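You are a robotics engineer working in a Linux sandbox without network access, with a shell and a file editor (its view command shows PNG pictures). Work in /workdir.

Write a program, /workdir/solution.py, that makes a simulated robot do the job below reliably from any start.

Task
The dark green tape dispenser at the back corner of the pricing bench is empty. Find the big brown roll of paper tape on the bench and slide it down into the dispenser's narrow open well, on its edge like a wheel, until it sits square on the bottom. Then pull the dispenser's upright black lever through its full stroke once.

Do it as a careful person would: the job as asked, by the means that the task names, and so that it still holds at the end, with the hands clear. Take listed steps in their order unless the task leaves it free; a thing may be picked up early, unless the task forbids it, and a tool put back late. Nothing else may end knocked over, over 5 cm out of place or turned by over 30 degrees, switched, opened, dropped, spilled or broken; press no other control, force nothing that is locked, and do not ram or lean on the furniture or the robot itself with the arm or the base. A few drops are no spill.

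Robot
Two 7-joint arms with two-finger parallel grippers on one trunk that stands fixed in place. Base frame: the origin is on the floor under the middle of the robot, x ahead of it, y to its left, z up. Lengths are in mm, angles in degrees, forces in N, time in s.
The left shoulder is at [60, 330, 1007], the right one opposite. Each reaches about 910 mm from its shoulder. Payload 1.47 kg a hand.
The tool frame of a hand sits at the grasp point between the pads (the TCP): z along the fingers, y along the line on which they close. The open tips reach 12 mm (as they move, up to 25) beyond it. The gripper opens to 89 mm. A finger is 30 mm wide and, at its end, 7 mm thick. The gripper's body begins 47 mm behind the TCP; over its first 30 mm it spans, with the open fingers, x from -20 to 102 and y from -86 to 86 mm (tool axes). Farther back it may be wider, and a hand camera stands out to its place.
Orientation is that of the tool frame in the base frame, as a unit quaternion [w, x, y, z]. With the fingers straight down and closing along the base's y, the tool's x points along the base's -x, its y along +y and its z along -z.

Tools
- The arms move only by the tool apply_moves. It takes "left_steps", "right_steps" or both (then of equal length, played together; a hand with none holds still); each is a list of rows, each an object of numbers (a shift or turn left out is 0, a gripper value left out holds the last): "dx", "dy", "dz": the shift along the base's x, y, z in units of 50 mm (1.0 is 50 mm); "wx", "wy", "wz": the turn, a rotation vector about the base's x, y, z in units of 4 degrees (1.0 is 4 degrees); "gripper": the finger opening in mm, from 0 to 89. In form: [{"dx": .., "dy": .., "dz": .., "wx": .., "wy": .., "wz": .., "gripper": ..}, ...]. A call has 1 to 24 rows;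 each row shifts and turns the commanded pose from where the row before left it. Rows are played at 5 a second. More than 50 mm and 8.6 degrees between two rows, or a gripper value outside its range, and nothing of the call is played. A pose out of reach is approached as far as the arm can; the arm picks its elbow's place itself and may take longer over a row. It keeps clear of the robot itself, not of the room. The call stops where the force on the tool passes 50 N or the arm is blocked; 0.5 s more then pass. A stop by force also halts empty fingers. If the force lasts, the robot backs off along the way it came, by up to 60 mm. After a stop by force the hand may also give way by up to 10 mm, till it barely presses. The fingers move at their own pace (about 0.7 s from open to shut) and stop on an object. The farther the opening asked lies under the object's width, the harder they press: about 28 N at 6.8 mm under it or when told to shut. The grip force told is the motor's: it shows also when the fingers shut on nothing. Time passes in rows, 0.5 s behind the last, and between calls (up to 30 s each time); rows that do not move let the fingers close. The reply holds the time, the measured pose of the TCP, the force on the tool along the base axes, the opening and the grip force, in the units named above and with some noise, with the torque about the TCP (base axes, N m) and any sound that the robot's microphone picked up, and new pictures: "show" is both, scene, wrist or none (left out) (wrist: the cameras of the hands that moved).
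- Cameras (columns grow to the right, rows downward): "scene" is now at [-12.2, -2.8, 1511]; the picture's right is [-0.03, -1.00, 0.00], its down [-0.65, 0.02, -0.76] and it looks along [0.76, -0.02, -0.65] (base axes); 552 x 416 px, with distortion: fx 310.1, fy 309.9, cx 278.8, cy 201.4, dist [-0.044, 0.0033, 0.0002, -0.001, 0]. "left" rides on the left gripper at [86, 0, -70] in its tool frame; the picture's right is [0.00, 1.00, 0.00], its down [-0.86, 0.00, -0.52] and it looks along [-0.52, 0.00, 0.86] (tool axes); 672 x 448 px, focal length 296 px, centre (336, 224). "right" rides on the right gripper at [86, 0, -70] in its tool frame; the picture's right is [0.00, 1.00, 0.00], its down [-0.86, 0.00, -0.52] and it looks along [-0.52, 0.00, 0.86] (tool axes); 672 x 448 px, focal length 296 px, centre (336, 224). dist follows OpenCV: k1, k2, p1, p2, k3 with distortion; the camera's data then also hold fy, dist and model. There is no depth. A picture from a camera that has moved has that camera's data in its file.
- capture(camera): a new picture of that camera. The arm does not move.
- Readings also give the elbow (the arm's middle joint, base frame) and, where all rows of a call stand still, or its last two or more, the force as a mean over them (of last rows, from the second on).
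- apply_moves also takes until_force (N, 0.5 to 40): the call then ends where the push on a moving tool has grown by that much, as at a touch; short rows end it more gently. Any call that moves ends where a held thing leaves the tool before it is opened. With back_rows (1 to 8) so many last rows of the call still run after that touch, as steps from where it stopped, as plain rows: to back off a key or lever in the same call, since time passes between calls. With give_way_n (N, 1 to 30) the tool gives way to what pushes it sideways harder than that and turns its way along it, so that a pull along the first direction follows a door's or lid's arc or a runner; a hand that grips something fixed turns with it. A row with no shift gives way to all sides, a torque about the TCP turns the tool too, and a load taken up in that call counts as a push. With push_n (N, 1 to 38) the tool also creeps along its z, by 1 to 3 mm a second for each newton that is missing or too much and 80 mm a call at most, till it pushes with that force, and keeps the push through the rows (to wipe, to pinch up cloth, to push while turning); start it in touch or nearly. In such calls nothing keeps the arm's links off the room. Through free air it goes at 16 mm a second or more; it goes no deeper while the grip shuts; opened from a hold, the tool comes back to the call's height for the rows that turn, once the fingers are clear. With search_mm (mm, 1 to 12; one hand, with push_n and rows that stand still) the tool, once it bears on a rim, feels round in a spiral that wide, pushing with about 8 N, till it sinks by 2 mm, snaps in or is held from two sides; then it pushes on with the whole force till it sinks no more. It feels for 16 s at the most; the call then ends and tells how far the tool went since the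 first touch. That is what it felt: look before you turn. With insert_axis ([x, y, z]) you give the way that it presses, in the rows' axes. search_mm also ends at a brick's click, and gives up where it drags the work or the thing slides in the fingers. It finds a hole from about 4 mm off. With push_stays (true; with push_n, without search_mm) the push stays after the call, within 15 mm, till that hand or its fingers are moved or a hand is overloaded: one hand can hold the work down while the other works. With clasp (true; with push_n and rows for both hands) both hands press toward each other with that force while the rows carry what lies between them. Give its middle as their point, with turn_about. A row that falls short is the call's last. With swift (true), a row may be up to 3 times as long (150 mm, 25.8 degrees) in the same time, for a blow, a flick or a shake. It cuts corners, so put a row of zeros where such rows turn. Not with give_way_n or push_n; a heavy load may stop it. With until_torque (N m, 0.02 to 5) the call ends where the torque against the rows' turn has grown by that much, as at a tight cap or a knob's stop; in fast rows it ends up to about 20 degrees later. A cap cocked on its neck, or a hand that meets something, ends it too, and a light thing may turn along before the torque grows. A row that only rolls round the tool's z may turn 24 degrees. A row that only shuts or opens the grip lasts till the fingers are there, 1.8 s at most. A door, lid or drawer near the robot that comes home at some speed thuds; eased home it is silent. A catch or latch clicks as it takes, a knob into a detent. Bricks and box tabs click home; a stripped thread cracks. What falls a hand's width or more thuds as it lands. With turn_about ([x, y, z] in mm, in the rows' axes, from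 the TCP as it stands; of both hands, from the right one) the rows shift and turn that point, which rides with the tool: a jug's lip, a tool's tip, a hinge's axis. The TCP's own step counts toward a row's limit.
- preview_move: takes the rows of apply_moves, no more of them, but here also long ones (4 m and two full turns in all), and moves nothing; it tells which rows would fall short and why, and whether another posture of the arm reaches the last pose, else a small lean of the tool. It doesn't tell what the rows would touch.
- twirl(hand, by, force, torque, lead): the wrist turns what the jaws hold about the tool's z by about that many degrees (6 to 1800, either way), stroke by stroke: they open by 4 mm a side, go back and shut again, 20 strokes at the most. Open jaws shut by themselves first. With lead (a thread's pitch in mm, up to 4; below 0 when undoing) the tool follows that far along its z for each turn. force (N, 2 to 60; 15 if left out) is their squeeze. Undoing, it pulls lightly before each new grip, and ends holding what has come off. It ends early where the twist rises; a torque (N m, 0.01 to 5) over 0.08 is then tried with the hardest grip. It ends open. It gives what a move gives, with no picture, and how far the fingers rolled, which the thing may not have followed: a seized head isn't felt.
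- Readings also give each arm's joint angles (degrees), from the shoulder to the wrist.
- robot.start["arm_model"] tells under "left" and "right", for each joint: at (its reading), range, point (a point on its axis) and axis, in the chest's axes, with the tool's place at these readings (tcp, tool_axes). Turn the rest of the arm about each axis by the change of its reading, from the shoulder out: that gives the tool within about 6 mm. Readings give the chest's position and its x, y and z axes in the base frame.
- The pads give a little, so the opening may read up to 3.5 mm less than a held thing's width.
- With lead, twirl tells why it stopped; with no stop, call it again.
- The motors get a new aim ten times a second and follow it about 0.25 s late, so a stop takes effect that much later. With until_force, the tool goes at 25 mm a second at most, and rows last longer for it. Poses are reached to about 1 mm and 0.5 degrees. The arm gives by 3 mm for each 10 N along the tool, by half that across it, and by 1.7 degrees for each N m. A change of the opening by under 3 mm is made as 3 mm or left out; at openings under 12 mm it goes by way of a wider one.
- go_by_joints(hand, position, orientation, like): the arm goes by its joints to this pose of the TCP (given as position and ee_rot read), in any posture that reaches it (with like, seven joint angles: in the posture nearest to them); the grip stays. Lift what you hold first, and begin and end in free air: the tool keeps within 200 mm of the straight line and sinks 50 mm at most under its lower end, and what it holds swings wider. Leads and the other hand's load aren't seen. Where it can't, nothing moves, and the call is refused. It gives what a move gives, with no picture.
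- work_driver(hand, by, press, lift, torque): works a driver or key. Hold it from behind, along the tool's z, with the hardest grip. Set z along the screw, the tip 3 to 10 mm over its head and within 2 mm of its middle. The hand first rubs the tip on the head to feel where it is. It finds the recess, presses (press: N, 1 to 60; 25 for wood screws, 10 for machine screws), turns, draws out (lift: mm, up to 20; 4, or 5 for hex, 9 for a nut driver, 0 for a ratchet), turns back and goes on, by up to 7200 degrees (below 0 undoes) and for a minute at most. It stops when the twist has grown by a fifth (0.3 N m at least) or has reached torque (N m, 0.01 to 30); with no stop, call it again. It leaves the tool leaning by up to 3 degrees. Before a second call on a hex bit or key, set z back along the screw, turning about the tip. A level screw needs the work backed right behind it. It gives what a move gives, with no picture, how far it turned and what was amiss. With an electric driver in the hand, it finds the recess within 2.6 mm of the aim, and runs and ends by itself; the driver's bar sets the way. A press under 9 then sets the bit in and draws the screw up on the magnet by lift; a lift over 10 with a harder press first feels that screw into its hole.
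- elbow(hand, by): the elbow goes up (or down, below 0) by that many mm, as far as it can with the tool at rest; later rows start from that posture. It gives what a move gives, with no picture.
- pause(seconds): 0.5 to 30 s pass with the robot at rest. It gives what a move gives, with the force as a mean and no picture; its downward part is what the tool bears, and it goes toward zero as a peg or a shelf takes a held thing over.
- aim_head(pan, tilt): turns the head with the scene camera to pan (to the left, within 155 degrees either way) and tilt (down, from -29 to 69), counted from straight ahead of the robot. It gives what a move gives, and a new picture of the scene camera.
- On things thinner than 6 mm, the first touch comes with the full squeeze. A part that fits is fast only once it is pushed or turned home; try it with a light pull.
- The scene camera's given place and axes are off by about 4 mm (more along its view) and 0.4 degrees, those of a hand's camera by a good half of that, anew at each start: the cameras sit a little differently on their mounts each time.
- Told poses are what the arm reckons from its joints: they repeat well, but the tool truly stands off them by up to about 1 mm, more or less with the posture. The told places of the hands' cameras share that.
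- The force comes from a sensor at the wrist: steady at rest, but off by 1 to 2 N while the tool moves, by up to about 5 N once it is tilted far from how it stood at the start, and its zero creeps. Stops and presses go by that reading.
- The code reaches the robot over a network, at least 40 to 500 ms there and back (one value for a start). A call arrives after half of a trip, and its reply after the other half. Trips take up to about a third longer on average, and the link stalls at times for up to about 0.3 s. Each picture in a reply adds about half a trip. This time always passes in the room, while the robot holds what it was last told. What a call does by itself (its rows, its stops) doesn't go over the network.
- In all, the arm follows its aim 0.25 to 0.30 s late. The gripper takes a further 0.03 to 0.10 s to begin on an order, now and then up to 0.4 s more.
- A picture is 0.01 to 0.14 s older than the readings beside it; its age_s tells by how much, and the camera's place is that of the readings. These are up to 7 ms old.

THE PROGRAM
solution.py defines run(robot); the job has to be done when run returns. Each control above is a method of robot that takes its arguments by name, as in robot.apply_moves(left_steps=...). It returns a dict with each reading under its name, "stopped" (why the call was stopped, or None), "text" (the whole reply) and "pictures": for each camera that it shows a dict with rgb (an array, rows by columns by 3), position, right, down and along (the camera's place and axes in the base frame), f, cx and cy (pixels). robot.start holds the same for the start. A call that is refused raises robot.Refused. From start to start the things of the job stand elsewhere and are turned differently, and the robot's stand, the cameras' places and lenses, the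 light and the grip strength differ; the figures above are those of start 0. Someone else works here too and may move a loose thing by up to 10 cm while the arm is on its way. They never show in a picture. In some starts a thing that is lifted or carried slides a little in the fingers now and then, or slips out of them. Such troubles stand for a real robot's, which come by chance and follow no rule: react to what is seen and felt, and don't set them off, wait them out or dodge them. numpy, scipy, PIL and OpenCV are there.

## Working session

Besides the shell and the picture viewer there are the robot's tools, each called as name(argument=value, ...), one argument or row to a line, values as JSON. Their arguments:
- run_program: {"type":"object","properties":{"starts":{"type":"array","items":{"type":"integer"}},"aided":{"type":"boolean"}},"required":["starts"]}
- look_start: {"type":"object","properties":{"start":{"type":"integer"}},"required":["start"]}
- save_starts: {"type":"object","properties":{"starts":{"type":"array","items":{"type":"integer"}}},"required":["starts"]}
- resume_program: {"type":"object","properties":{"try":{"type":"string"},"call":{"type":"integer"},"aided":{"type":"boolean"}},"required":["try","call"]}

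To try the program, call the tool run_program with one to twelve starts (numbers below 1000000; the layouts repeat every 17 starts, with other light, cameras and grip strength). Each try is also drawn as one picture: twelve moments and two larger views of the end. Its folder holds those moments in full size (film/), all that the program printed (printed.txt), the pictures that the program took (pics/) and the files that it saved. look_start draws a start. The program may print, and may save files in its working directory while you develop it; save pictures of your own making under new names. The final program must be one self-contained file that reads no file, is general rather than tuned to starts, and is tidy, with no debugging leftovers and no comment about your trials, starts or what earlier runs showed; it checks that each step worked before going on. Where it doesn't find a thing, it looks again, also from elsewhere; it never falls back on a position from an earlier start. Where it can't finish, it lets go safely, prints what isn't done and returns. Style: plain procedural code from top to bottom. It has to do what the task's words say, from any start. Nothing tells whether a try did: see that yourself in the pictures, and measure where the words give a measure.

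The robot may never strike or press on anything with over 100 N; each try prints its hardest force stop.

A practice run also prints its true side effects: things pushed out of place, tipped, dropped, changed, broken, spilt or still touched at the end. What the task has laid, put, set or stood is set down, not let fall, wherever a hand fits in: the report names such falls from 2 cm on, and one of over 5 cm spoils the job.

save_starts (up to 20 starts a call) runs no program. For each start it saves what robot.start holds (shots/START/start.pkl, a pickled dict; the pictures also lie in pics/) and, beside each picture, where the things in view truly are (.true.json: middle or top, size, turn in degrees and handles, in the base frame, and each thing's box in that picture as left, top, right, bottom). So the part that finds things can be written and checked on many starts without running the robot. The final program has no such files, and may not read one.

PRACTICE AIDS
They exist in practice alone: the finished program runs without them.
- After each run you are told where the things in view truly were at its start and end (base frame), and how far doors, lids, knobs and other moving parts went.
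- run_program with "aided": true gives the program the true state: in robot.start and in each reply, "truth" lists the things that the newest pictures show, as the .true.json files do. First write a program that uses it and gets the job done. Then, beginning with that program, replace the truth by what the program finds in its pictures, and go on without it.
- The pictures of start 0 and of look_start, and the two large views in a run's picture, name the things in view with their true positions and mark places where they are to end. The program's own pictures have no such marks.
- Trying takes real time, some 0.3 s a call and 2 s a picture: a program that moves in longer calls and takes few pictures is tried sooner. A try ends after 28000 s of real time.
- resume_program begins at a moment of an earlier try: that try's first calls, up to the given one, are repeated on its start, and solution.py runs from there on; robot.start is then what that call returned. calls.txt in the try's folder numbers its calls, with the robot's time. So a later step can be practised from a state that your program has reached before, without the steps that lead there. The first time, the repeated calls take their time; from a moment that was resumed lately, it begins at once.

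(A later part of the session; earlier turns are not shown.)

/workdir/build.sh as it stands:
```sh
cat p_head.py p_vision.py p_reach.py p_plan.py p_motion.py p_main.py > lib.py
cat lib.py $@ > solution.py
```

run_program(
  starts=[216,217,218,219,220,31001,31002,31003,31004,31005,31006,31007],
)

```text
start 216: the program ran to its end; ended at 162 s after 69 calls; force stops 0; side effects: none; picture: runs/020_start216/film.png
truly, at the start (base frame, mm): kraft tape roll middle [383.0, 358.0, 912.0], turned 20.0 degrees; tape dispenser lever middle [408.0, -13.0, 1040.0], turned to -0.0 degrees (shut 0.0, open 60.0); cabbage pickle tub middle [512.0, 310.0, 880.0], turned 180.0 degrees; tub sealer press lever middle [730.0, 27.0, 1068.0], turned to -0.0 degrees (shut 0.0, open 35.0); tub sealer power switch middle [617.0, -10.0, 871.0], turned to -25.0 degrees (shut -25.0, open 25.0); radish pickle tub middle [622.0, 310.0, 880.0], turned 180.0 degrees
truly, at the end (base frame, mm): kraft tape roll middle [476.0, -92.0, 924.0], turned 0.0 degrees; tape dispenser lever middle [408.0, -13.0, 1040.0], turned to -0.0 degrees (shut 0.0, open 60.0); thermometer read key middle [490.0, 545.0, 881.0], slid to -0.0 (shut 0.0, open 3.0); infrared thermometer middle [490.0, 527.0, 864.0], turned 180.0 degrees; cabbage pickle tub middle [512.0, 310.0, 880.0], turned 180.0 degrees
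truly, parts that move: tape dispenser lever turns from 0 (shut) to 60 (open) degrees: -0 at the start, -0 to 60 on the way, -0 at the end; tub sealer press lever turns from 0 (shut) to 35 (open) degrees: -0 at the start, -0 to -0 on the way, -0 at the end; tub sealer power switch turns from -25 (shut) to 25 (open) degrees: -25 at the start, -25 to -25 on the way, -25 at the end; thermometer read key slides from 0 (shut) to 3 (open) mm: -0 at the start, -0 to -0 on the way, -0 at the end; tub sealer carriage slides from 0 (shut) to 120 (open) mm: 0 at the start, 0 to 0 on the way, 0 at the end
Done: the roll sits in the well and the lever went through its stroke once.

start 217: the program ran to its end; ended at 138 s after 72 calls; force stops 0; side effects: none; picture: runs/020_start217/film.png
truly, at the start (base frame, mm): kraft tape roll middle [447.0, 338.0, 912.0], turned 33.0 degrees; tape dispenser lever middle [408.0, -13.0, 1040.0], turned to -0.0 degrees (shut 0.0, open 60.0)
truly, at the end (base frame, mm): kraft tape roll middle [475.0, -92.0, 924.0], turned 0.0 degrees; tape dispenser lever middle [408.0, -13.0, 1040.0], turned to -0.0 degrees (shut 0.0, open 60.0); thermometer read key middle [490.0, 545.0, 881.0], slid to -0.0 (shut 0.0, open 3.0); infrared thermometer middle [490.0, 527.0, 864.0], turned -180.0 degrees
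truly, parts that move: tape dispenser lever turns from 0 (shut) to 60 (open) degrees: -0 at the start, -0 to 60 on the way, -0 at the end; thermometer read key slides from 0 (shut) to 3 (open) mm: -0 at the start, -0 to -0 on the way, -0 at the end; tub sealer press lever turns from 0 (shut) to 35 (open) degrees: -0 at the start, -0 to -0 on the way, -0 at the end; tub sealer power switch turns from -25 (shut) to 25 (open) degrees: -25 at the start, -25 to -25 on the way, -25 at the end; tub sealer carriage slides from 0 (shut) to 120 (open) mm: 0 at the start, 0 to 0 on the way, 0 at the end
Done: the roll sits in the well and the lever went through its stroke once.

start 218: the program ran to its end; ended at 144 s after 67 calls; force stops 0; side effects: none; picture: runs/020_start218/film.png
truly, at the start (base frame, mm): kraft tape roll middle [399.0, 336.0, 912.0], turned 102.0 degrees; tape dispenser lever middle [408.0, -13.0, 1040.0], turned to -0.0 degrees (shut 0.0, open 60.0)
truly, at the end (base frame, mm): kraft tape roll middle [477.0, -83.0, 924.0], turned -180.0 degrees; tape dispenser lever middle [408.0, -13.0, 1040.0], turned to -0.0 degrees (shut 0.0, open 60.0); thermometer read key middle [490.0, 545.0, 881.0], slid to -0.0 (shut 0.0, open 3.0); infrared thermometer middle [490.0, 527.0, 864.0], turned 180.0 degrees
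truly, parts that move: tape dispenser lever turns from 0 (shut) to 60 (open) degrees: -0 at the start, -0 to 60 on the way, -0 at the end; thermometer read key slides from 0 (shut) to 3 (open) mm: -0 at the start, -0 to -0 on the way, -0 at the end; tub sealer press lever turns from 0 (shut) to 35 (open) degrees: -0 at the start, -0 to -0 on the way, -0 at the end; tub sealer power switch turns from -25 (shut) to 25 (open) degrees: -25 at the start, -25 to -25 on the way, -25 at the end; tub sealer carriage slides from 0 (shut) to 120 (open) mm: 0 at the start, 0 to 0 on the way, 0 at the end
Done: the roll sits in the well and the lever went through its stroke once.

start 219: the program ran to its end; ended at 146 s after 72 calls; force stops 0; side effects: none; picture: runs/020_start219/film.png
truly, at the start (base frame, mm): kraft tape roll middle [398.0, 101.0, 912.0], turned 1.0 degrees; tape dispenser lever middle [408.0, -63.0, 1040.0], turned to -0.0 degrees (shut 0.0, open 60.0); tub sealer press lever middle [730.0, -23.0, 1068.0], turned to -0.0 degrees (shut 0.0, open 35.0); cabbage pickle tub middle [583.0, 260.0, 880.0], turned 180.0 degrees; tub sealer power switch middle [617.0, -60.0, 871.0], turned to -25.0 degrees (shut -25.0, open 25.0)
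truly, at the end (base frame, mm): kraft tape roll middle [477.0, -142.0, 924.0], turned 0.0 degrees; tape dispenser lever middle [408.0, -63.0, 1040.0], turned to -0.0 degrees (shut 0.0, open 60.0); thermometer read key middle [490.0, 495.0, 881.0], slid to -0.0 (shut 0.0, open 3.0); infrared thermometer middle [490.0, 477.0, 864.0], turned 180.0 degrees
truly, parts that move: tape dispenser lever turns from 0 (shut) to 60 (open) degrees: -0 at the start, -0 to 60 on the way, -0 at the end; tub sealer press lever turns from 0 (shut) to 35 (open) degrees: -0 at the start, -0 to -0 on the way, -0 at the end; tub sealer power switch turns from -25 (shut) to 25 (open) degrees: -25 at the start, -25 to -25 on the way, -25 at the end; thermometer read key slides from 0 (shut) to 3 (open) mm: -0 at the start, -0 to -0 on the way, -0 at the end; tub sealer carriage slides from 0 (shut) to 120 (open) mm: 0 at the start, 0 to 0 on the way, 0 at the end
Done: the roll sits in the well and the lever went through its stroke once.

start 220: the program ran to its end; ended at 194 s after 105 calls; force stops 0; side effects: none; picture: runs/020_start220/film.png
truly, at the start (base frame, mm): kraft tape roll middle [770.0, 183.0, 912.0], turned -9.0 degrees; tape dispenser roll well top [486.0, -186.0, 862.0], turned 135.0 degrees; tape dispenser lever middle [492.0, -86.0, 1040.0], turned to -0.0 degrees (shut 0.0, open 60.0); tub sealer press lever middle [747.0, -285.0, 1068.0], turned to -0.0 degrees (shut 0.0, open 35.0)
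truly, at the end (base frame, mm): kraft tape roll middle [488.0, -186.0, 924.0], turned -45.0 degrees; tape dispenser lever middle [492.0, -86.0, 1040.0], turned to -0.0 degrees (shut 0.0, open 60.0)
truly, parts that move: tape dispenser lever turns from 0 (shut) to 60 (open) degrees: -0 at the start, -0 to 60 on the way, -0 at the end; tub sealer press lever turns from 0 (shut) to 35 (open) degrees: -0 at the start, -0 to -0 on the way, -0 at the end; thermometer read key slides from 0 (shut) to 3 (open) mm: -0 at the start, -0 to -0 on the way, -0 at the end; tub sealer power switch turns from -25 (shut) to 25 (open) degrees: -25 at the start, -25 to -25 on the way, -25 at the end; tub sealer carriage slides from 0 (shut) to 120 (open) mm: 0 at the start, 0 to 0 on the way, 0 at the end
The roll slipped out of the fingers; looking for it.
Done: the roll sits in the well and the lever went through its stroke once.

start 31001: the program ran to its end; ended at 156 s after 87 calls; force stops 0; side effects: none; picture: runs/020_start31001/film.png
truly, at the start (base frame, mm): kraft tape roll middle [699.0, 298.0, 912.0], turned 67.0 degrees; tape dispenser lever middle [508.0, -213.0, 1040.0], turned to -0.0 degrees (shut 0.0, open 60.0); thermometer read key middle [590.0, 345.0, 881.0], slid to -0.0 (shut 0.0, open 3.0)
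truly, at the end (base frame, mm): kraft tape roll middle [575.0, -286.0, 923.0], turned -180.0 degrees; tape dispenser lever middle [508.0, -213.0, 1040.0], turned to -0.0 degrees (shut 0.0, open 60.0)
truly, parts that move: tape dispenser lever turns from 0 (shut) to 60 (open) degrees: -0 at the start, -0 to 60 on the way, -0 at the end; thermometer read key slides from 0 (shut) to 3 (open) mm: -0 at the start, -0 to -0 on the way, -0 at the end; pricing bench fourth bay top drawer slides from 0 (shut) to 336 (open) mm: 0 at the start, 0 to 0 on the way, 0 at the end; tub sealer press lever turns from 0 (shut) to 35 (open) degrees: -0 at the start, -0 to -0 on the way, -0 at the end; tub sealer carriage slides from 0 (shut) to 120 (open) mm: 0 at the start, 0 to 0 on the way, 0 at the end; tub sealer power switch turns from -25 (shut) to 25 (open) degrees: -25 at the start, -25 to -25 on the way, -25 at the end
Done: the roll sits in the well and the lever went through its stroke once.

start 31002: the program ran to its end; ended at 303 s after 159 calls; force stops 0; side effects: none; picture: runs/020_start31002/film.png
truly, at the start (base frame, mm): kraft tape roll middle [719.0, 179.0, 912.0], turned -35.0 degrees; tape dispenser lever middle [492.0, -86.0, 1040.0], turned to -0.0 degrees (shut 0.0, open 60.0)
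truly, at the end (base frame, mm): kraft tape roll middle [483.0, -189.0, 924.0], turned -45.0 degrees; tape dispenser lever middle [492.0, -86.0, 1040.0], turned to -0.0 degrees (shut 0.0, open 60.0)
truly, parts that move: tape dispenser lever turns from 0 (shut) to 60 (open) degrees: -0 at the start, -0 to 60 on the way, -0 at the end; thermometer read key slides from 0 (shut) to 3 (open) mm: -0 at the start, -0 to -0 on the way, -0 at the end; tub sealer power switch turns from -25 (shut) to 25 (open) degrees: -25 at the start, -25 to -25 on the way, -25 at the end; tub sealer press lever turns from 0 (shut) to 35 (open) degrees: -0 at the start, -0 to -0 on the way, -0 at the end; tub sealer carriage slides from 0 (shut) to 120 (open) mm: 0 at the start, 0 to 0 on the way, 0 at the end
The roll slipped out of the fingers; looking for it.
The roll slipped out of the fingers; looking for it.
The roll slipped out of the fingers; looking for it.
Done: the roll sits in the well and the lever went through its stroke once.

start 31003: the program ran to its end; ended at 143 s after 68 calls; force stops 0; side effects: none; picture: runs/020_start31003/film.png
truly, at the start (base frame, mm): kraft tape roll middle [383.0, 358.0, 912.0], turned 20.0 degrees; tape dispenser lever middle [408.0, -13.0, 1040.0], turned to -0.0 degrees (shut 0.0, open 60.0); cabbage pickle tub middle [512.0, 310.0, 880.0], turned 180.0 degrees; tub sealer press lever middle [730.0, 27.0, 1068.0], turned to -0.0 degrees (shut 0.0, open 35.0); tub sealer power switch middle [617.0, -10.0, 871.0], turned to -25.0 degrees (shut -25.0, open 25.0)
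truly, at the end (base frame, mm): kraft tape roll middle [475.0, -92.0, 924.0], turned 0.0 degrees; tape dispenser lever middle [408.0, -13.0, 1040.0], turned to -0.0 degrees (shut 0.0, open 60.0); thermometer read key middle [490.0, 545.0, 881.0], slid to -0.0 (shut 0.0, open 3.0); infrared thermometer middle [490.0, 527.0, 864.0], turned 180.0 degrees; cabbage pickle tub middle [512.0, 310.0, 880.0], turned 180.0 degrees
truly, parts that move: tape dispenser lever turns from 0 (shut) to 60 (open) degrees: -0 at the start, -0 to 60 on the way, -0 at the end; tub sealer press lever turns from 0 (shut) to 35 (open) degrees: -0 at the start, -0 to -0 on the way, -0 at the end; tub sealer power switch turns from -25 (shut) to 25 (open) degrees: -25 at the start, -25 to -25 on the way, -25 at the end; thermometer read key slides from 0 (shut) to 3 (open) mm: -0 at the start, -0 to -0 on the way, -0 at the end; tub sealer carriage slides from 0 (shut) to 120 (open) mm: 0 at the start, 0 to 0 on the way, 0 at the end
Done: the roll sits in the well and the lever went through its stroke once.

start 31004: the program ran to its end; ended at 159 s after 67 calls; force stops 0; side effects: none; picture: runs/020_start31004/film.png
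truly, at the start (base frame, mm): kraft tape roll middle [447.0, 338.0, 912.0], turned 33.0 degrees; tape dispenser lever middle [408.0, -13.0, 1040.0], turned to -0.0 degrees (shut 0.0, open 60.0); tub sealer press lever middle [730.0, 27.0, 1068.0], turned to -0.0 degrees (shut 0.0, open 35.0); tub sealer power switch middle [617.0, -10.0, 871.0], turned to -25.0 degrees (shut -25.0, open 25.0)
truly, at the end (base frame, mm): kraft tape roll middle [475.0, -92.0, 924.0], turned 0.0 degrees; tape dispenser lever middle [408.0, -13.0, 1040.0], turned to -0.0 degrees (shut 0.0, open 60.0); thermometer read key middle [490.0, 545.0, 881.0], slid to -0.0 (shut 0.0, open 3.0); infrared thermometer middle [490.0, 527.0, 864.0], turned 180.0 degrees
truly, parts that move: tape dispenser lever turns from 0 (shut) to 60 (open) degrees: -0 at the start, -0 to 60 on the way, -0 at the end; tub sealer press lever turns from 0 (shut) to 35 (open) degrees: -0 at the start, -0 to -0 on the way, -0 at the end; tub sealer power switch turns from -25 (shut) to 25 (open) degrees: -25 at the start, -25 to -25 on the way, -25 at the end; thermometer read key slides from 0 (shut) to 3 (open) mm: -0 at the start, -0 to -0 on the way, -0 at the end; tub sealer carriage slides from 0 (shut) to 120 (open) mm: 0 at the start, 0 to 0 on the way, 0 at the end
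Done: the roll sits in the well and the lever went through its stroke once.

start 31005: the program ran to its end; ended at 139 s after 67 calls; force stops 0; side effects: none; picture: runs/020_start31005/film.png
truly, at the start (base frame, mm): kraft tape roll middle [399.0, 336.0, 912.0], turned 102.0 degrees; tape dispenser lever middle [408.0, -13.0, 1040.0], turned to -0.0 degrees (shut 0.0, open 60.0); cabbage pickle tub middle [561.0, 310.0, 880.0], turned 180.0 degrees
truly, at the end (base frame, mm): kraft tape roll middle [478.0, -93.0, 924.0], turned 180.0 degrees; tape dispenser lever middle [408.0, -13.0, 1040.0], turned to -0.0 degrees (shut 0.0, open 60.0); thermometer read key middle [490.0, 545.0, 881.0], slid to -0.0 (shut 0.0, open 3.0); infrared thermometer middle [490.0, 527.0, 864.0], turned 180.0 degrees
truly, parts that move: tape dispenser lever turns from 0 (shut) to 60 (open) degrees: -0 at the start, -0 to 60 on the way, -0 at the end; thermometer read key slides from 0 (shut) to 3 (open) mm: -0 at the start, -0 to -0 on the way, -0 at the end; tub sealer press lever turns from 0 (shut) to 35 (open) degrees: -0 at the start, -0 to -0 on the way, -0 at the end; tub sealer power switch turns from -25 (shut) to 25 (open) degrees: -25 at the start, -25 to -25 on the way, -25 at the end; tub sealer carriage slides from 0 (shut) to 120 (open) mm: 0 at the start, 0 to 0 on the way, 0 at the end
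Done: the roll sits in the well and the lever went through its stroke once.

start 31006: the program ran to its end; ended at 149 s after 71 calls; force stops 0; side effects: none; picture: runs/020_start31006/film.png
truly, at the start (base frame, mm): kraft tape roll middle [398.0, 101.0, 912.0], turned 1.0 degrees; tape dispenser lever middle [408.0, -63.0, 1040.0], turned to -0.0 degrees (shut 0.0, open 60.0); tub sealer press lever middle [730.0, -23.0, 1068.0], turned to -0.0 degrees (shut 0.0, open 35.0); cabbage pickle tub middle [583.0, 260.0, 880.0], turned -180.0 degrees; tub sealer power switch middle [617.0, -60.0, 871.0], turned to -25.0 degrees (shut -25.0, open 25.0)
truly, at the end (base frame, mm): kraft tape roll middle [476.0, -142.0, 924.0], turned 0.0 degrees; tape dispenser lever middle [408.0, -63.0, 1040.0], turned to -0.0 degrees (shut 0.0, open 60.0); thermometer read key middle [490.0, 495.0, 881.0], slid to -0.0 (shut 0.0, open 3.0); infrared thermometer middle [490.0, 477.0, 864.0], turned -180.0 degrees
truly, parts that move: tape dispenser lever turns from 0 (shut) to 60 (open) degrees: -0 at the start, -0 to 60 on the way, -0 at the end; tub sealer press lever turns from 0 (shut) to 35 (open) degrees: -0 at the start, -0 to -0 on the way, -0 at the end; tub sealer power switch turns from -25 (shut) to 25 (open) degrees: -25 at the start, -25 to -25 on the way, -25 at the end; thermometer read key slides from 0 (shut) to 3 (open) mm: -0 at the start, -0 to -0 on the way, -0 at the end; tub sealer carriage slides from 0 (shut) to 120 (open) mm: 0 at the start, 0 to 0 on the way, 0 at the end
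Done: the roll sits in the well and the lever went through its stroke once.

start 31007: the program ran to its end; ended at 312 s after 149 calls; force stops 0; side effects: tape roll on the floor; tape roll was dropped, not set down; picture: runs/020_start31007/film.png
truly, at the start (base frame, mm): kraft tape roll middle [770.0, 183.0, 912.0], turned -9.0 degrees; tape dispenser roll well top [486.0, -186.0, 862.0], turned 135.0 degrees; tape dispenser lever middle [492.0, -86.0, 1040.0], turned to -0.0 degrees (shut 0.0, open 60.0); tub sealer press lever middle [747.0, -285.0, 1068.0], turned to -0.0 degrees (shut 0.0, open 35.0)
truly, at the end (base frame, mm): kraft tape roll middle [545.0, 331.0, 25.0], turned 109.0 degrees; tape dispenser lever middle [492.0, -86.0, 1040.0], turned to -0.0 degrees (shut 0.0, open 60.0)
truly, parts that move: tape dispenser lever turns from 0 (shut) to 60 (open) degrees: -0 at the start, -0 to -0 on the way, -0 at the end; tub sealer press lever turns from 0 (shut) to 35 (open) degrees: -0 at the start, -0 to -0 on the way, -0 at the end; thermometer read key slides from 0 (shut) to 3 (open) mm: -0 at the start, -0 to -0 on the way, -0 at the end; tub sealer power switch turns from -25 (shut) to 25 (open) degrees: -25 at the start, -25 to -25 on the way, -25 at the end; tub sealer carriage slides from 0 (shut) to 120 (open) mm: 0 at the start, 0 to 0 on the way, 0 at the end
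The roll slipped out of the fingers; looking for it.
Not done: loading the roll and pulling the lever (the roll was not found at a place where a hand can take it).
```

View /workdir/runs/019_start210/film.png

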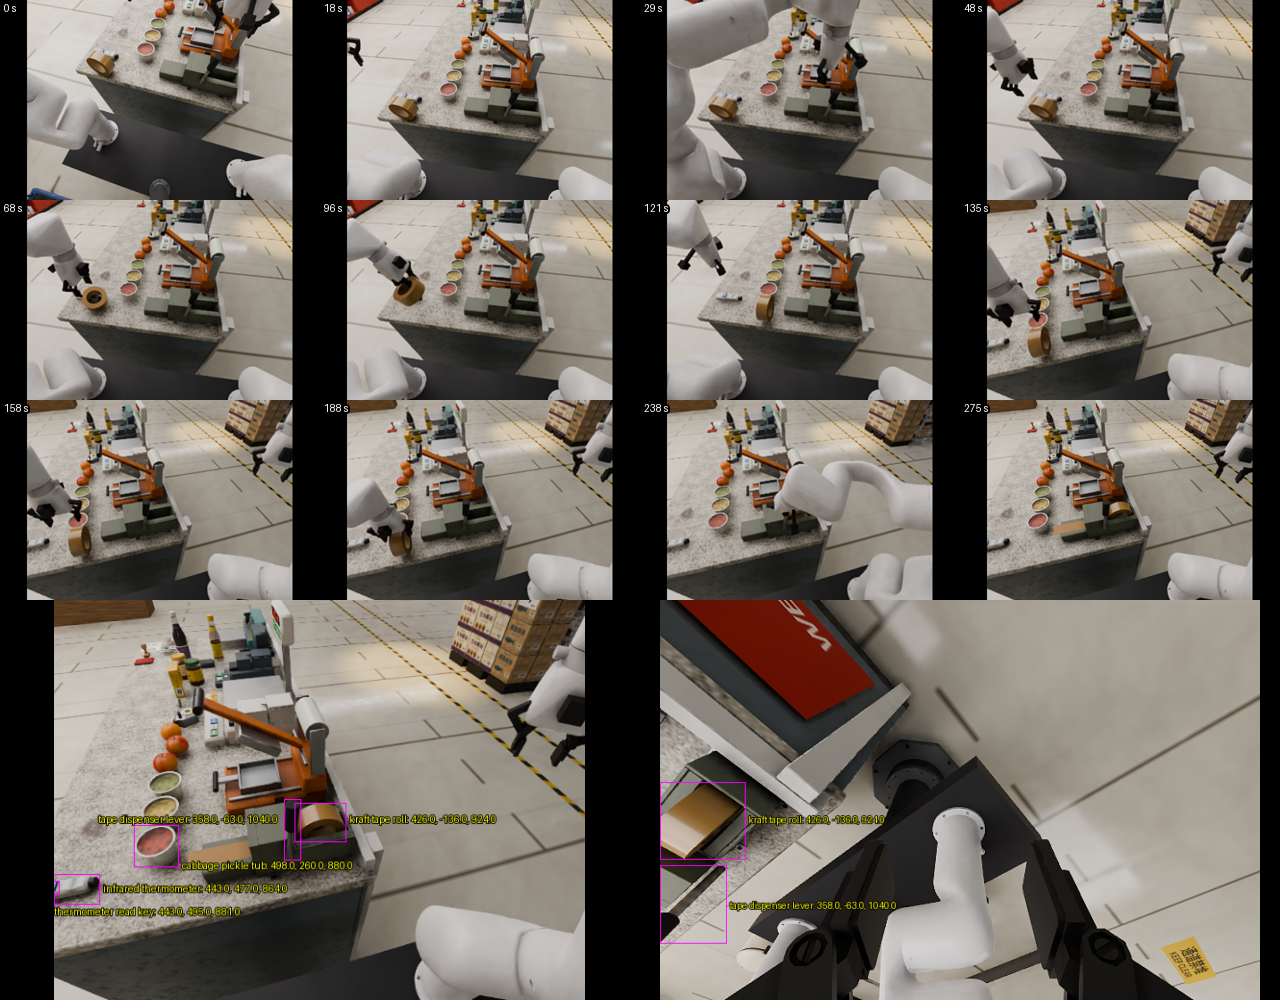

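View /workdir/runs/020_start31007/film.png

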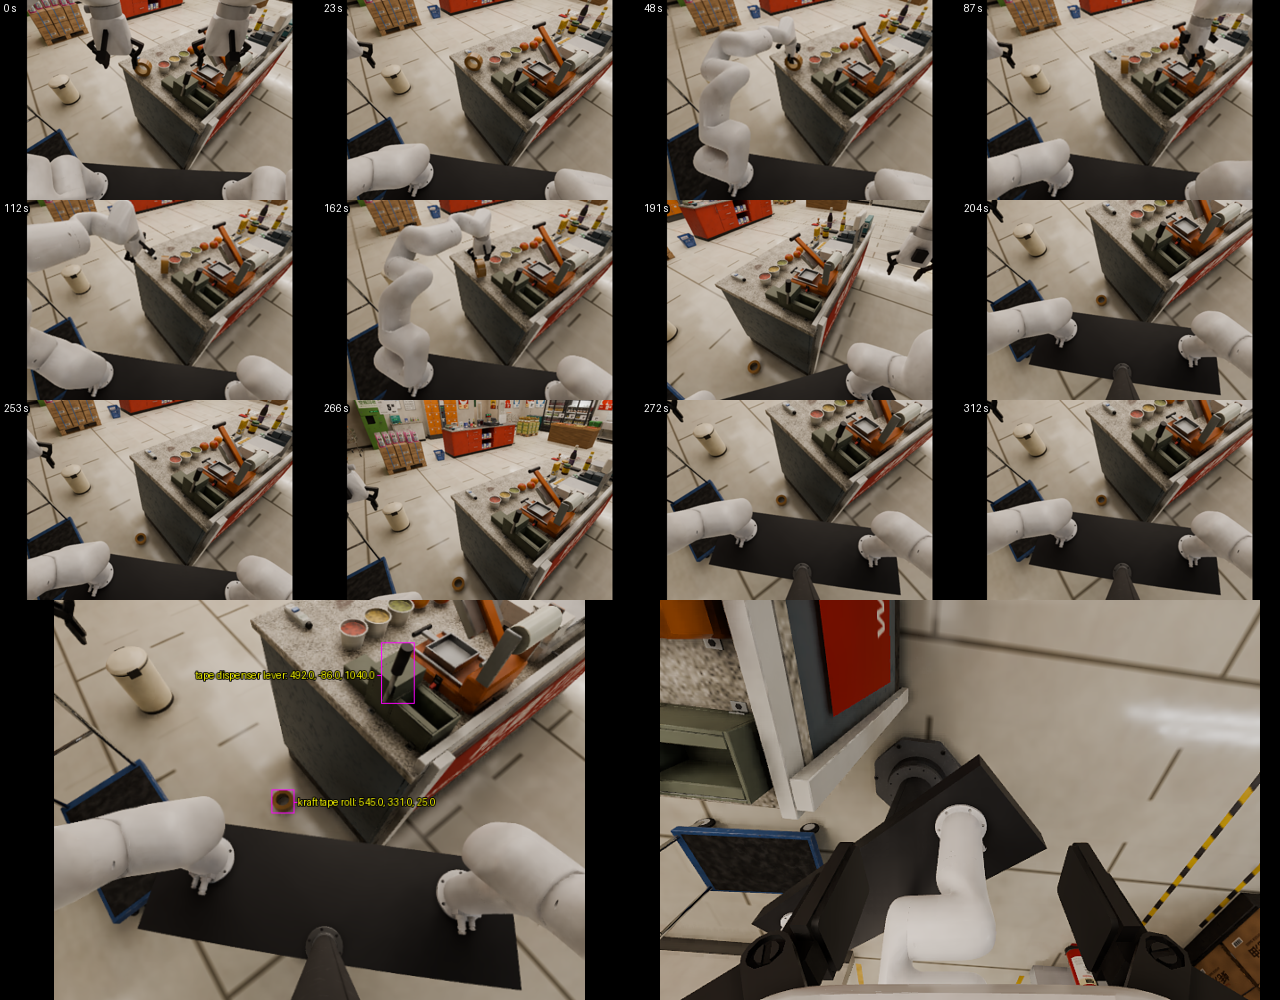

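```bash
cd /workdir && cp solution.py old/final_v4.py; ls runs/020_start31007 runs/020_start31007/pics runs/020_start31007/film; head -c 5000 runs/020_start31007/calls.txt; cat d.sh; cat p_dev.py
```

```text
runs/020_start31007:
calls.txt
film
film.png
pics
printed.txt
solution.py

runs/020_start31007/film:
00_0s.png
01_23s.png
02_48s.png
03_87s.png
04_112s.png
05_162s.png
06_191s.png
07_204s.png
08_253s.png
09_266s.png
10_272s.png
11_312s.png

runs/020_start31007/pics:
000_left.json
000_left.png
000_right.json
000_right.png
000_scene.json
000_scene.png
007_scene.json
007_scene.png
009_scene.json
009_scene.png
010_scene.json
010_scene.png
012_scene.json
012_scene.png
016_left.json
016_left.png
020_left.json
020_left.png
024_left.json
024_left.png
034_left.json
034_left.png
039_left.json
039_left.png
045_left.json
045_left.png
051_right.json
051_right.png
055_right.json
055_right.png
059_right.json
059_right.png
066_left.json
066_left.png
070_left.json
070_left.png
073_left.json
073_left.png
082_left.json
082_left.png
087_left.json
087_left.png
093_left.json
093_left.png
096_left.json
096_left.png
100_left.json
100_left.png
112_left.json
112_left.png
115_scene.json
115_scene.png
117_scene.json
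117_scene.png
118_scene.json
118_scene.png
120_scene.json
120_scene.png
121_scene.json
121_scene.png
123_scene.json
123_scene.png
124_scene.json
124_scene.png
126_scene.json
126_scene.png
129_left.json
129_left.png
134_left.json
134_left.png
138_right.json
138_right.png
144_right.json
144_right.png
146_scene.json
146_scene.png
148_scene.json
148_scene.png
149_scene.json
149_scene.png
151_scene.json
151_scene.png
152_scene.json
152_scene.png
154_scene.json
154_scene.png
155_scene.json
155_scene.png
157_scene.json
157_scene.png
158_scene.json
158_scene.png
160_scene.json
160_scene.png
163_left.json
163_left.png
168_left.json
168_left.png
172_right.json
172_right.png
177_right.json
177_right.png
1 5.5 s apply_moves
2 8.2 s apply_moves
3 13.8 s apply_moves
4 16.6 s apply_moves
5 17.9 s aim_head
6 19.2 s pause
7 19.4 s capture
8 21.2 s aim_head
9 22.6 s pause
10 22.8 s capture
11 31.7 s apply_moves
12 32.9 s pause
13 33.1 s capture
14 37.2 s apply_moves
15 38.4 s pause
16 38.6 s capture
17 42.3 s apply_moves
18 43.6 s pause
19 43.8 s capture
20 47.8 s apply_moves
21 49.8 s apply_moves
22 52.8 s apply_moves
23 54.6 s apply_moves
24 59.9 s apply_moves
25 61.1 s pause
26 61.3 s capture
27 62.5 s apply_moves
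28 68.0 s apply_moves
29 69.2 s pause
30 69.5 s capture
31 71.3 s apply_moves
32 73.4 s apply_moves
33 75.0 s apply_moves
34 76.2 s pause
35 76.5 s capture
36 81.6 s apply_moves
37 85.6 s apply_moves
38 86.8 s pause
39 87.0 s capture
40 91.5 s apply_moves
41 92.7 s pause
42 93.0 s capture
43 96.7 s apply_moves
44 97.9 s pause
45 98.1 s capture
46 106.1 s apply_moves
47 111.9 s apply_moves
48 114.7 s apply_moves
49 115.9 s pause
50 116.1 s capture
51 118.8 s apply_moves
52 120.1 s pause
53 120.3 s capture
54 123.1 s apply_moves
55 124.3 s pause
56 124.5 s capture
57 128.9 s apply_moves
58 130.7 s apply_moves
59 131.6 s apply_moves
60 133.6 s apply_moves
61 136.5 s apply_moves
62 137.7 s pause
63 137.9 s capture
64 139.1 s apply_moves
65 144.7 s apply_moves
66 146.0 s pause
67 146.2 s capture
68 148.0 s apply_moves
69 150.2 s apply_moves
70 151.8 s apply_moves
71 153.0 s pause
72 153.2 s capture
73 156.3 s apply_moves
74 157.6 s pause
75 157.8 s capture
76 160.3 s apply_moves
77 161.5 s pause
78 161.7 s capture
79 166.3 s apply_moves
80 167.8 s apply_moves
81 168.8 s apply_moves
82 170.4 s apply_moves
83 172.8 s apply_moves
84 174.8 s apply_moves
85 177.1 s apply_moves
86 178.6 s apply_moves
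87 179.8 s pause
88 180.0 s capture
89 186.2 s apply_moves
90 188.2 s apply_moves
91 189.7 s aim_head
92 191.0 s pause
93 191.2 s capture
94 194.1 s aim_head
95 195.4 s pause
96 195.7 s capture
97 198.4 s aim_head
98 199.7 s pause
99 199.9 s capture
100 202.6 s aim_head
101 203.9 s pause
102 204.1 s capture
103 208.8 s apply_moves
104 210.0 s pause
105 210.2 s capture
106 213.9 s apply_moves
107 219.1 s apply_moves
108 220.3 s pause
109 220.5 s capture
110 225.0 s apply_moves
111 229.3 s apply_moves
112 230.6 s pause
113 230.8 s capture
114 234.5 s apply_moves
115 244.4 s apply_moves
116 245.6 s pause
117 245.8 s capture
118 250.5 s apply_moves
119 252.6 s aim_head
120 253.9 s pause
121 254.1 s capture
122 256.9 s aim_head
123 258.2 s pause
124 258.4 s capture
125 261.2 s aim_head
126 262.6 s pause
127 262.8 s capture
128 265.5 s aim_head
129 267.0 s pause
130 267.2 s capture
131 270.0 s aim_head
132 271.3 s pause
133 271.5 s capture
134 275.4 s apply_moves
135 276.6 s pause
136 276.8 s capture
137 279.8 s apply_moves
138 284.9 s apply_moves
139 286.1 s pause
140 286.3 s capture
141 290.8 s apply_moves
142 295.0 s apply_moves
143 296.2 s pause
144 296.4 s capture
145 300.1 s apply_moves
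146 305.5 s apply_moves
147 306.7 s pause
148 306.9 s capture
149 311.4 s apply_moves
for r in "$@"; do echo "== $r"; sed 's/array//g; s/np.float64//g; s/ cpu0\.[0-9]//; s/the force on the tool changed by as much as was asked.*/touch/;'"s/, '')/)/" runs/$r/dbg.txt | cut -c1-200; done


# ======== dev trailer
import pickle, time as _t
np.set_printoptions(precision=1,suppress=True,linewidth=200)
LOG=[];TR={}
def say(*a): open('dbg.txt','a').write(' '.join(map(str,a))+'\n')
def _troll():
    t=TR.get('kraft tape roll'); return t and (np.array(t['centre']),t['yaw'],t['tilt'])
def _tD():
    L=TR.get('tape dispenser lever')
    if not L: return None
    R=turn(Z*azimuth(-np.array(L['axis'])));return (np.array(L['pivot'])-R@PIVOT,R)
def _p(r): return None if r is None else (r[0].round(1),round(azimuth(r[1][:,0])%180,1),round(tilt(r)) or '')
class Proxy:
    def __init__(s,r): s.r=r;s.start=r.start;s.Refused=r.Refused
    def __getattr__(s,n):
        f=getattr(s.r,n)
        def g(**k):
            r=f(**k)
            for t in r.get('truth') or []: TR[t['name']]=t
            if n=='capture': LOG.append(dict(cam=k['camera'],pic=r['pictures'][k['camera']],truth=r.get('truth'),now=TR.get('now')))
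            elif 'time' in r: TR['now']={a:b for a,b in r.items() if a not in('pictures','truth','text')}
            if n=='apply_moves':
                h='left' if 'left_steps' in k else 'right'
                x=[l[:110] for l in r['text'].split('\n') if not l.startswith(('left_','right_','chest','head','time')) and 'joints allow' not in l]
                if x and x!=['heard: thud'] and not (k.get('until_force') and r[h+'_grip_width']<55): say('   !',r['time'],h,r[h+'_position'],r[h+'_force'],r[h+'_grip_width'],x)
            return r
        return g
def _wrap(name,show):
    f=globals()[name]
    def g(*a,**k):
        t0=_t.process_time();r=f(*a,**k);s=show(r,*a)
        if s is not None: say(TR['now']['time'],name,*s,f'cpu{_t.process_time()-t0:.1f}')
        if LOG and name in('measure_roll','measure_slide'): LOG[-1].update(tag=name,args=a[1:],out=r)
        return r
    globals()[name]=g
def _dD(r): return (_p(r),'err',_tD() and to_local(_tD(),r[0]))
_wrap('locate_dispenser',lambda r,*a:_dD(r))
_wrap('survey',lambda r,rb,now,h,D:(h,*_dD(r),now[h+'_mount']))
_wrap('roll_candidates',lambda r,v,D:(_p(r[0] if r else None),'true',_troll()) if LOG[-1]['cam']=='scene' else None)
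_wrap('sits_in_well',lambda r,*a:(r,))
_wrap('measure_roll',lambda r,*a:(_p(r),'true',_troll()))
_wrap('measure_slide',lambda r,v,T,b:(r,'true',_troll() and to_local(T,_troll()[0])-GRIP_R*Z,'mid',to_base(T,r+GRIP_R*Z)))
_wrap('plan_carry',lambda r,*a:(r[0],r[1],r[2][1:]) if r else (None,))
_wrap('plan_lever',lambda r,*a:r)
_wrap('take_roll',lambda r,rb,now,h,*a:(r[0],now[h+'_grip_width'],now[h+'_gripper_force']))
_wrap('carry_roll',lambda r,rb,now,h,*a:(r,now[h+'_grip_width']))
_wrap('travel',lambda r,*a:None if r else ('FAILED',a[2],a[3][0]))
LV=[]
_wrap('lever_angle',lambda r,now,h,D:LV.append(f"{r:.1f}/{np.linalg.norm(now[h+'_force']):.0f}"))
_wrap('stroke_lever',lambda r,*a:LV)
_wrap('stand_roll_up',lambda r,rb,now,roll,P,D:(P[0],'hold',P[1][0],P[1][1][:,2],'seat',to_local(D,P[4][0]),P[4][1][:,2]@D[1]))
_wrap('grip',lambda r,rb,now,h,*a:None if r and a[0]!=30 else (r,now[h+'_grip_width']))
_wrap('lower',lambda r,rb,now,h,seat:(r,tool_pose(now,h)[0]-seat[0],now[h+'_force'],now[h+'_grip_width'],now[h+'_joint angles']))
_run=run
def run(robot):
    try: _run(Proxy(robot))
    finally: pickle.dump(LOG,open('log.pkl','wb'))
_wrap('move',lambda r,rb,now,h,P,*a:None if r or now['stopped'] else ('MISS',h,tool_pose(now,h)[0]-P[-1][0],now[h+'_joint angles'],[l[:200] for l in now['text'].split('\n') if 'joints allow' in l]))
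```

```bash
cd /workdir && python - <<'E'
from PIL import Image, ImageDraw
d='runs/020_start31007/pics/'
n=['045_left','066_left','070_left','073_left','082_left','087_left','093_left','096_left','100_left','112_left']
im=Image.new('RGB',(4*400,3*267))
for i,k in enumerate(n):
    a=Image.open(d+k+'.png').resize((400,267));ImageDraw.Draw(a).text((3,3),k,fill='yellow');im.paste(a,(i%4*400,i//4*267))
im.paste(Image.open('runs/020_start31007/film/05_162s.png').resize((400,267)),(800,534))
im.paste(Image.open('runs/020_start31007/film/04_112s.png').resize((400,267)),(1200,534))
im.save('m31007.png')
E
sh build.sh p_dev.py
```

```text
(no output)
```

View /workdir/m31007.png

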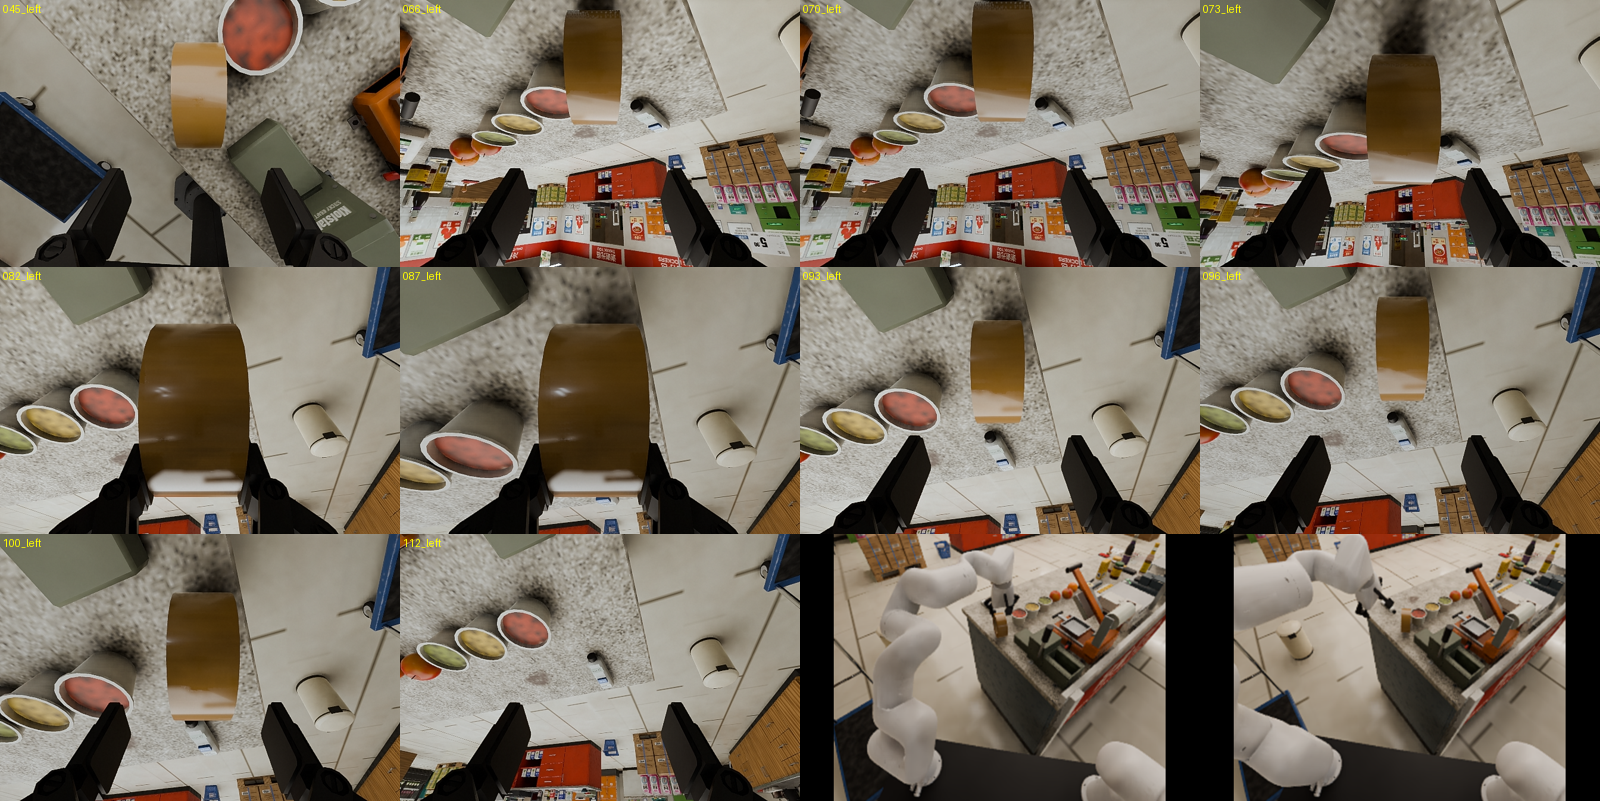

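run_program(
  starts=[31007],
  aided=true,
)

```text
start 31007: the program ran to its end; ended at 192 s after 89 calls; force stops 0; side effects: tape roll on the floor; picture: runs/021_start31007/film.png
truly, at the start (base frame, mm): kraft tape roll middle [770.0, 183.0, 912.0], turned -9.0 degrees; tape dispenser roll well top [486.0, -186.0, 862.0], turned 135.0 degrees; tape dispenser lever middle [492.0, -86.0, 1040.0], turned to -0.0 degrees (shut 0.0, open 60.0); tub sealer press lever middle [747.0, -285.0, 1068.0], turned to -0.0 degrees (shut 0.0, open 35.0)
truly, at the end (base frame, mm): kraft tape roll middle [316.0, 777.0, 61.0], turned -151.0 degrees; tape dispenser lever middle [492.0, -86.0, 1040.0], turned to -0.0 degrees (shut 0.0, open 60.0)
truly, parts that move: tape dispenser lever turns from 0 (shut) to 60 (open) degrees: -0 at the start, -0 to -0 on the way, -0 at the end; tub sealer press lever turns from 0 (shut) to 35 (open) degrees: -0 at the start, -0 to -0 on the way, -0 at the end; thermometer read key slides from 0 (shut) to 3 (open) mm: -0 at the start, -0 to -0 on the way, -0 at the end; tub sealer power switch turns from -25 (shut) to 25 (open) degrees: -25 at the start, -25 to -25 on the way, -25 at the end; tub sealer carriage slides from 0 (shut) to 120 (open) mm: 0 at the start, 0 to 0 on the way, 0 at the end
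The roll slipped out of the fingers; looking for it.
Not done: loading the roll and pulling the lever (the roll was not found at a place where a hand can take it).
```

```bash
cd /workdir && sh d.sh 021_start31007; cat runs/021_start31007/calls.txt | sed -n 10,40p; ls
```

```text
== 021_start31007
19.2 locate_dispenser (([ 495.4, -192.8,  850. ]), (134.5)) err [11.6  1.5  0. ]
22.6 roll_candidates (([781.2, 179.5, 912. ]), (173.0)) true (([770., 183., 912.]), -9.0, 0) cpu1.4
22.6 plan_carry left False (0, 17) cpu2.2
32.7 measure_roll (([764.3, 181.8, 912. ]), (171.3)) true (([770., 183., 912.]), -9.0, 0)
32.7 take_roll False 88.7 0.2
32.7 plan_carry left False (0, 17) cpu2.0
38.8 measure_roll (([764.6, 181.3, 912. ]), (171.4)) true (([770., 183., 912.]), -9.0, 0)
43.1 measure_roll (([765. , 181.5, 912. ]), (171.4)) true (([770., 183., 912.]), -9.0, 0)
54.1 take_roll True 49.9 27.4 cpu1.9
   ! 59.1 left [720.1, 129.1, 1047.2] [0.3, 0.0, 0.2] 0.0 ['stopped in row 21 (left hand): the held thing left the tool; the commanded pose is now the measured one']
59.1 carry_roll False 0.0
66.2 measure_roll None true (([316., 777.,  61.]), -151.0, 67)
66.2 sits_in_well False
73.8 roll_candidates None true (([316., 777.,  61.]), -151.0, 67) cpu1.0
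78.2 roll_candidates None true (([316., 777.,  61.]), -151.0, 67) cpu1.1
82.4 roll_candidates None true (([316., 777.,  61.]), -151.0, 67)
86.6 roll_candidates None true (([316., 777.,  61.]), -151.0, 67)
105.9 plan_carry None cpu4.4
131.3 roll_candidates None true (([316., 777.,  61.]), -151.0, 67) cpu1.0
135.5 roll_candidates None true (([316., 777.,  61.]), -151.0, 67) cpu1.0
139.9 roll_candidates None true (([316., 777.,  61.]), -151.0, 67) cpu1.2
144.2 roll_candidates None true (([316., 777.,  61.]), -151.0, 67)
148.4 roll_candidates None true (([316., 777.,  61.]), -151.0, 67)
175.9 plan_carry None cpu5.1
10 22.8 s capture
11 31.5 s apply_moves
12 32.7 s pause
13 32.9 s capture
14 37.6 s apply_moves
15 38.8 s pause
16 39.1 s capture
17 41.9 s apply_moves
18 43.1 s pause
19 43.4 s capture
20 47.3 s apply_moves
21 49.3 s apply_moves
22 52.3 s apply_moves
23 54.1 s apply_moves
24 59.1 s apply_moves
25 61.1 s apply_moves
26 63.4 s apply_moves
27 65.0 s apply_moves
28 66.2 s pause
29 66.4 s capture
30 71.0 s apply_moves
31 72.5 s aim_head
32 73.8 s pause
33 74.0 s capture
34 76.8 s aim_head
35 78.2 s pause
36 78.4 s capture
37 81.0 s aim_head
38 82.4 s pause
39 82.6 s capture
40 85.2 s aim_head
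build.sh
d.sh
data.py
e.sh
fitdims.py
lib.py
m0.png
m1.png
m31007.png
mleft0.png
mleft1.png
mont.py
mright0.png
mright1.png
old
p_aided.py
p_dev.py
p_head.py
p_main.py
p_motion.py
p_offset.py
p_plan.py
p_reach.py
p_topple.py
p_vision.py
pics
rp.py
runs
short.py
shots
solution.py
start0
t1.py
t10.py
t11.py
t12.py
t13.py
t14.py
t15.py
t16.py
t17.py
t18.py
t19.py
t2.py
t20.py
t3.py
t4.py
t5.py
t6.py
t7.py
t8.py
t9.py
tp.py
tp2.py
tp3.py
tp4.py
tp5.py
u.py
z.png
```

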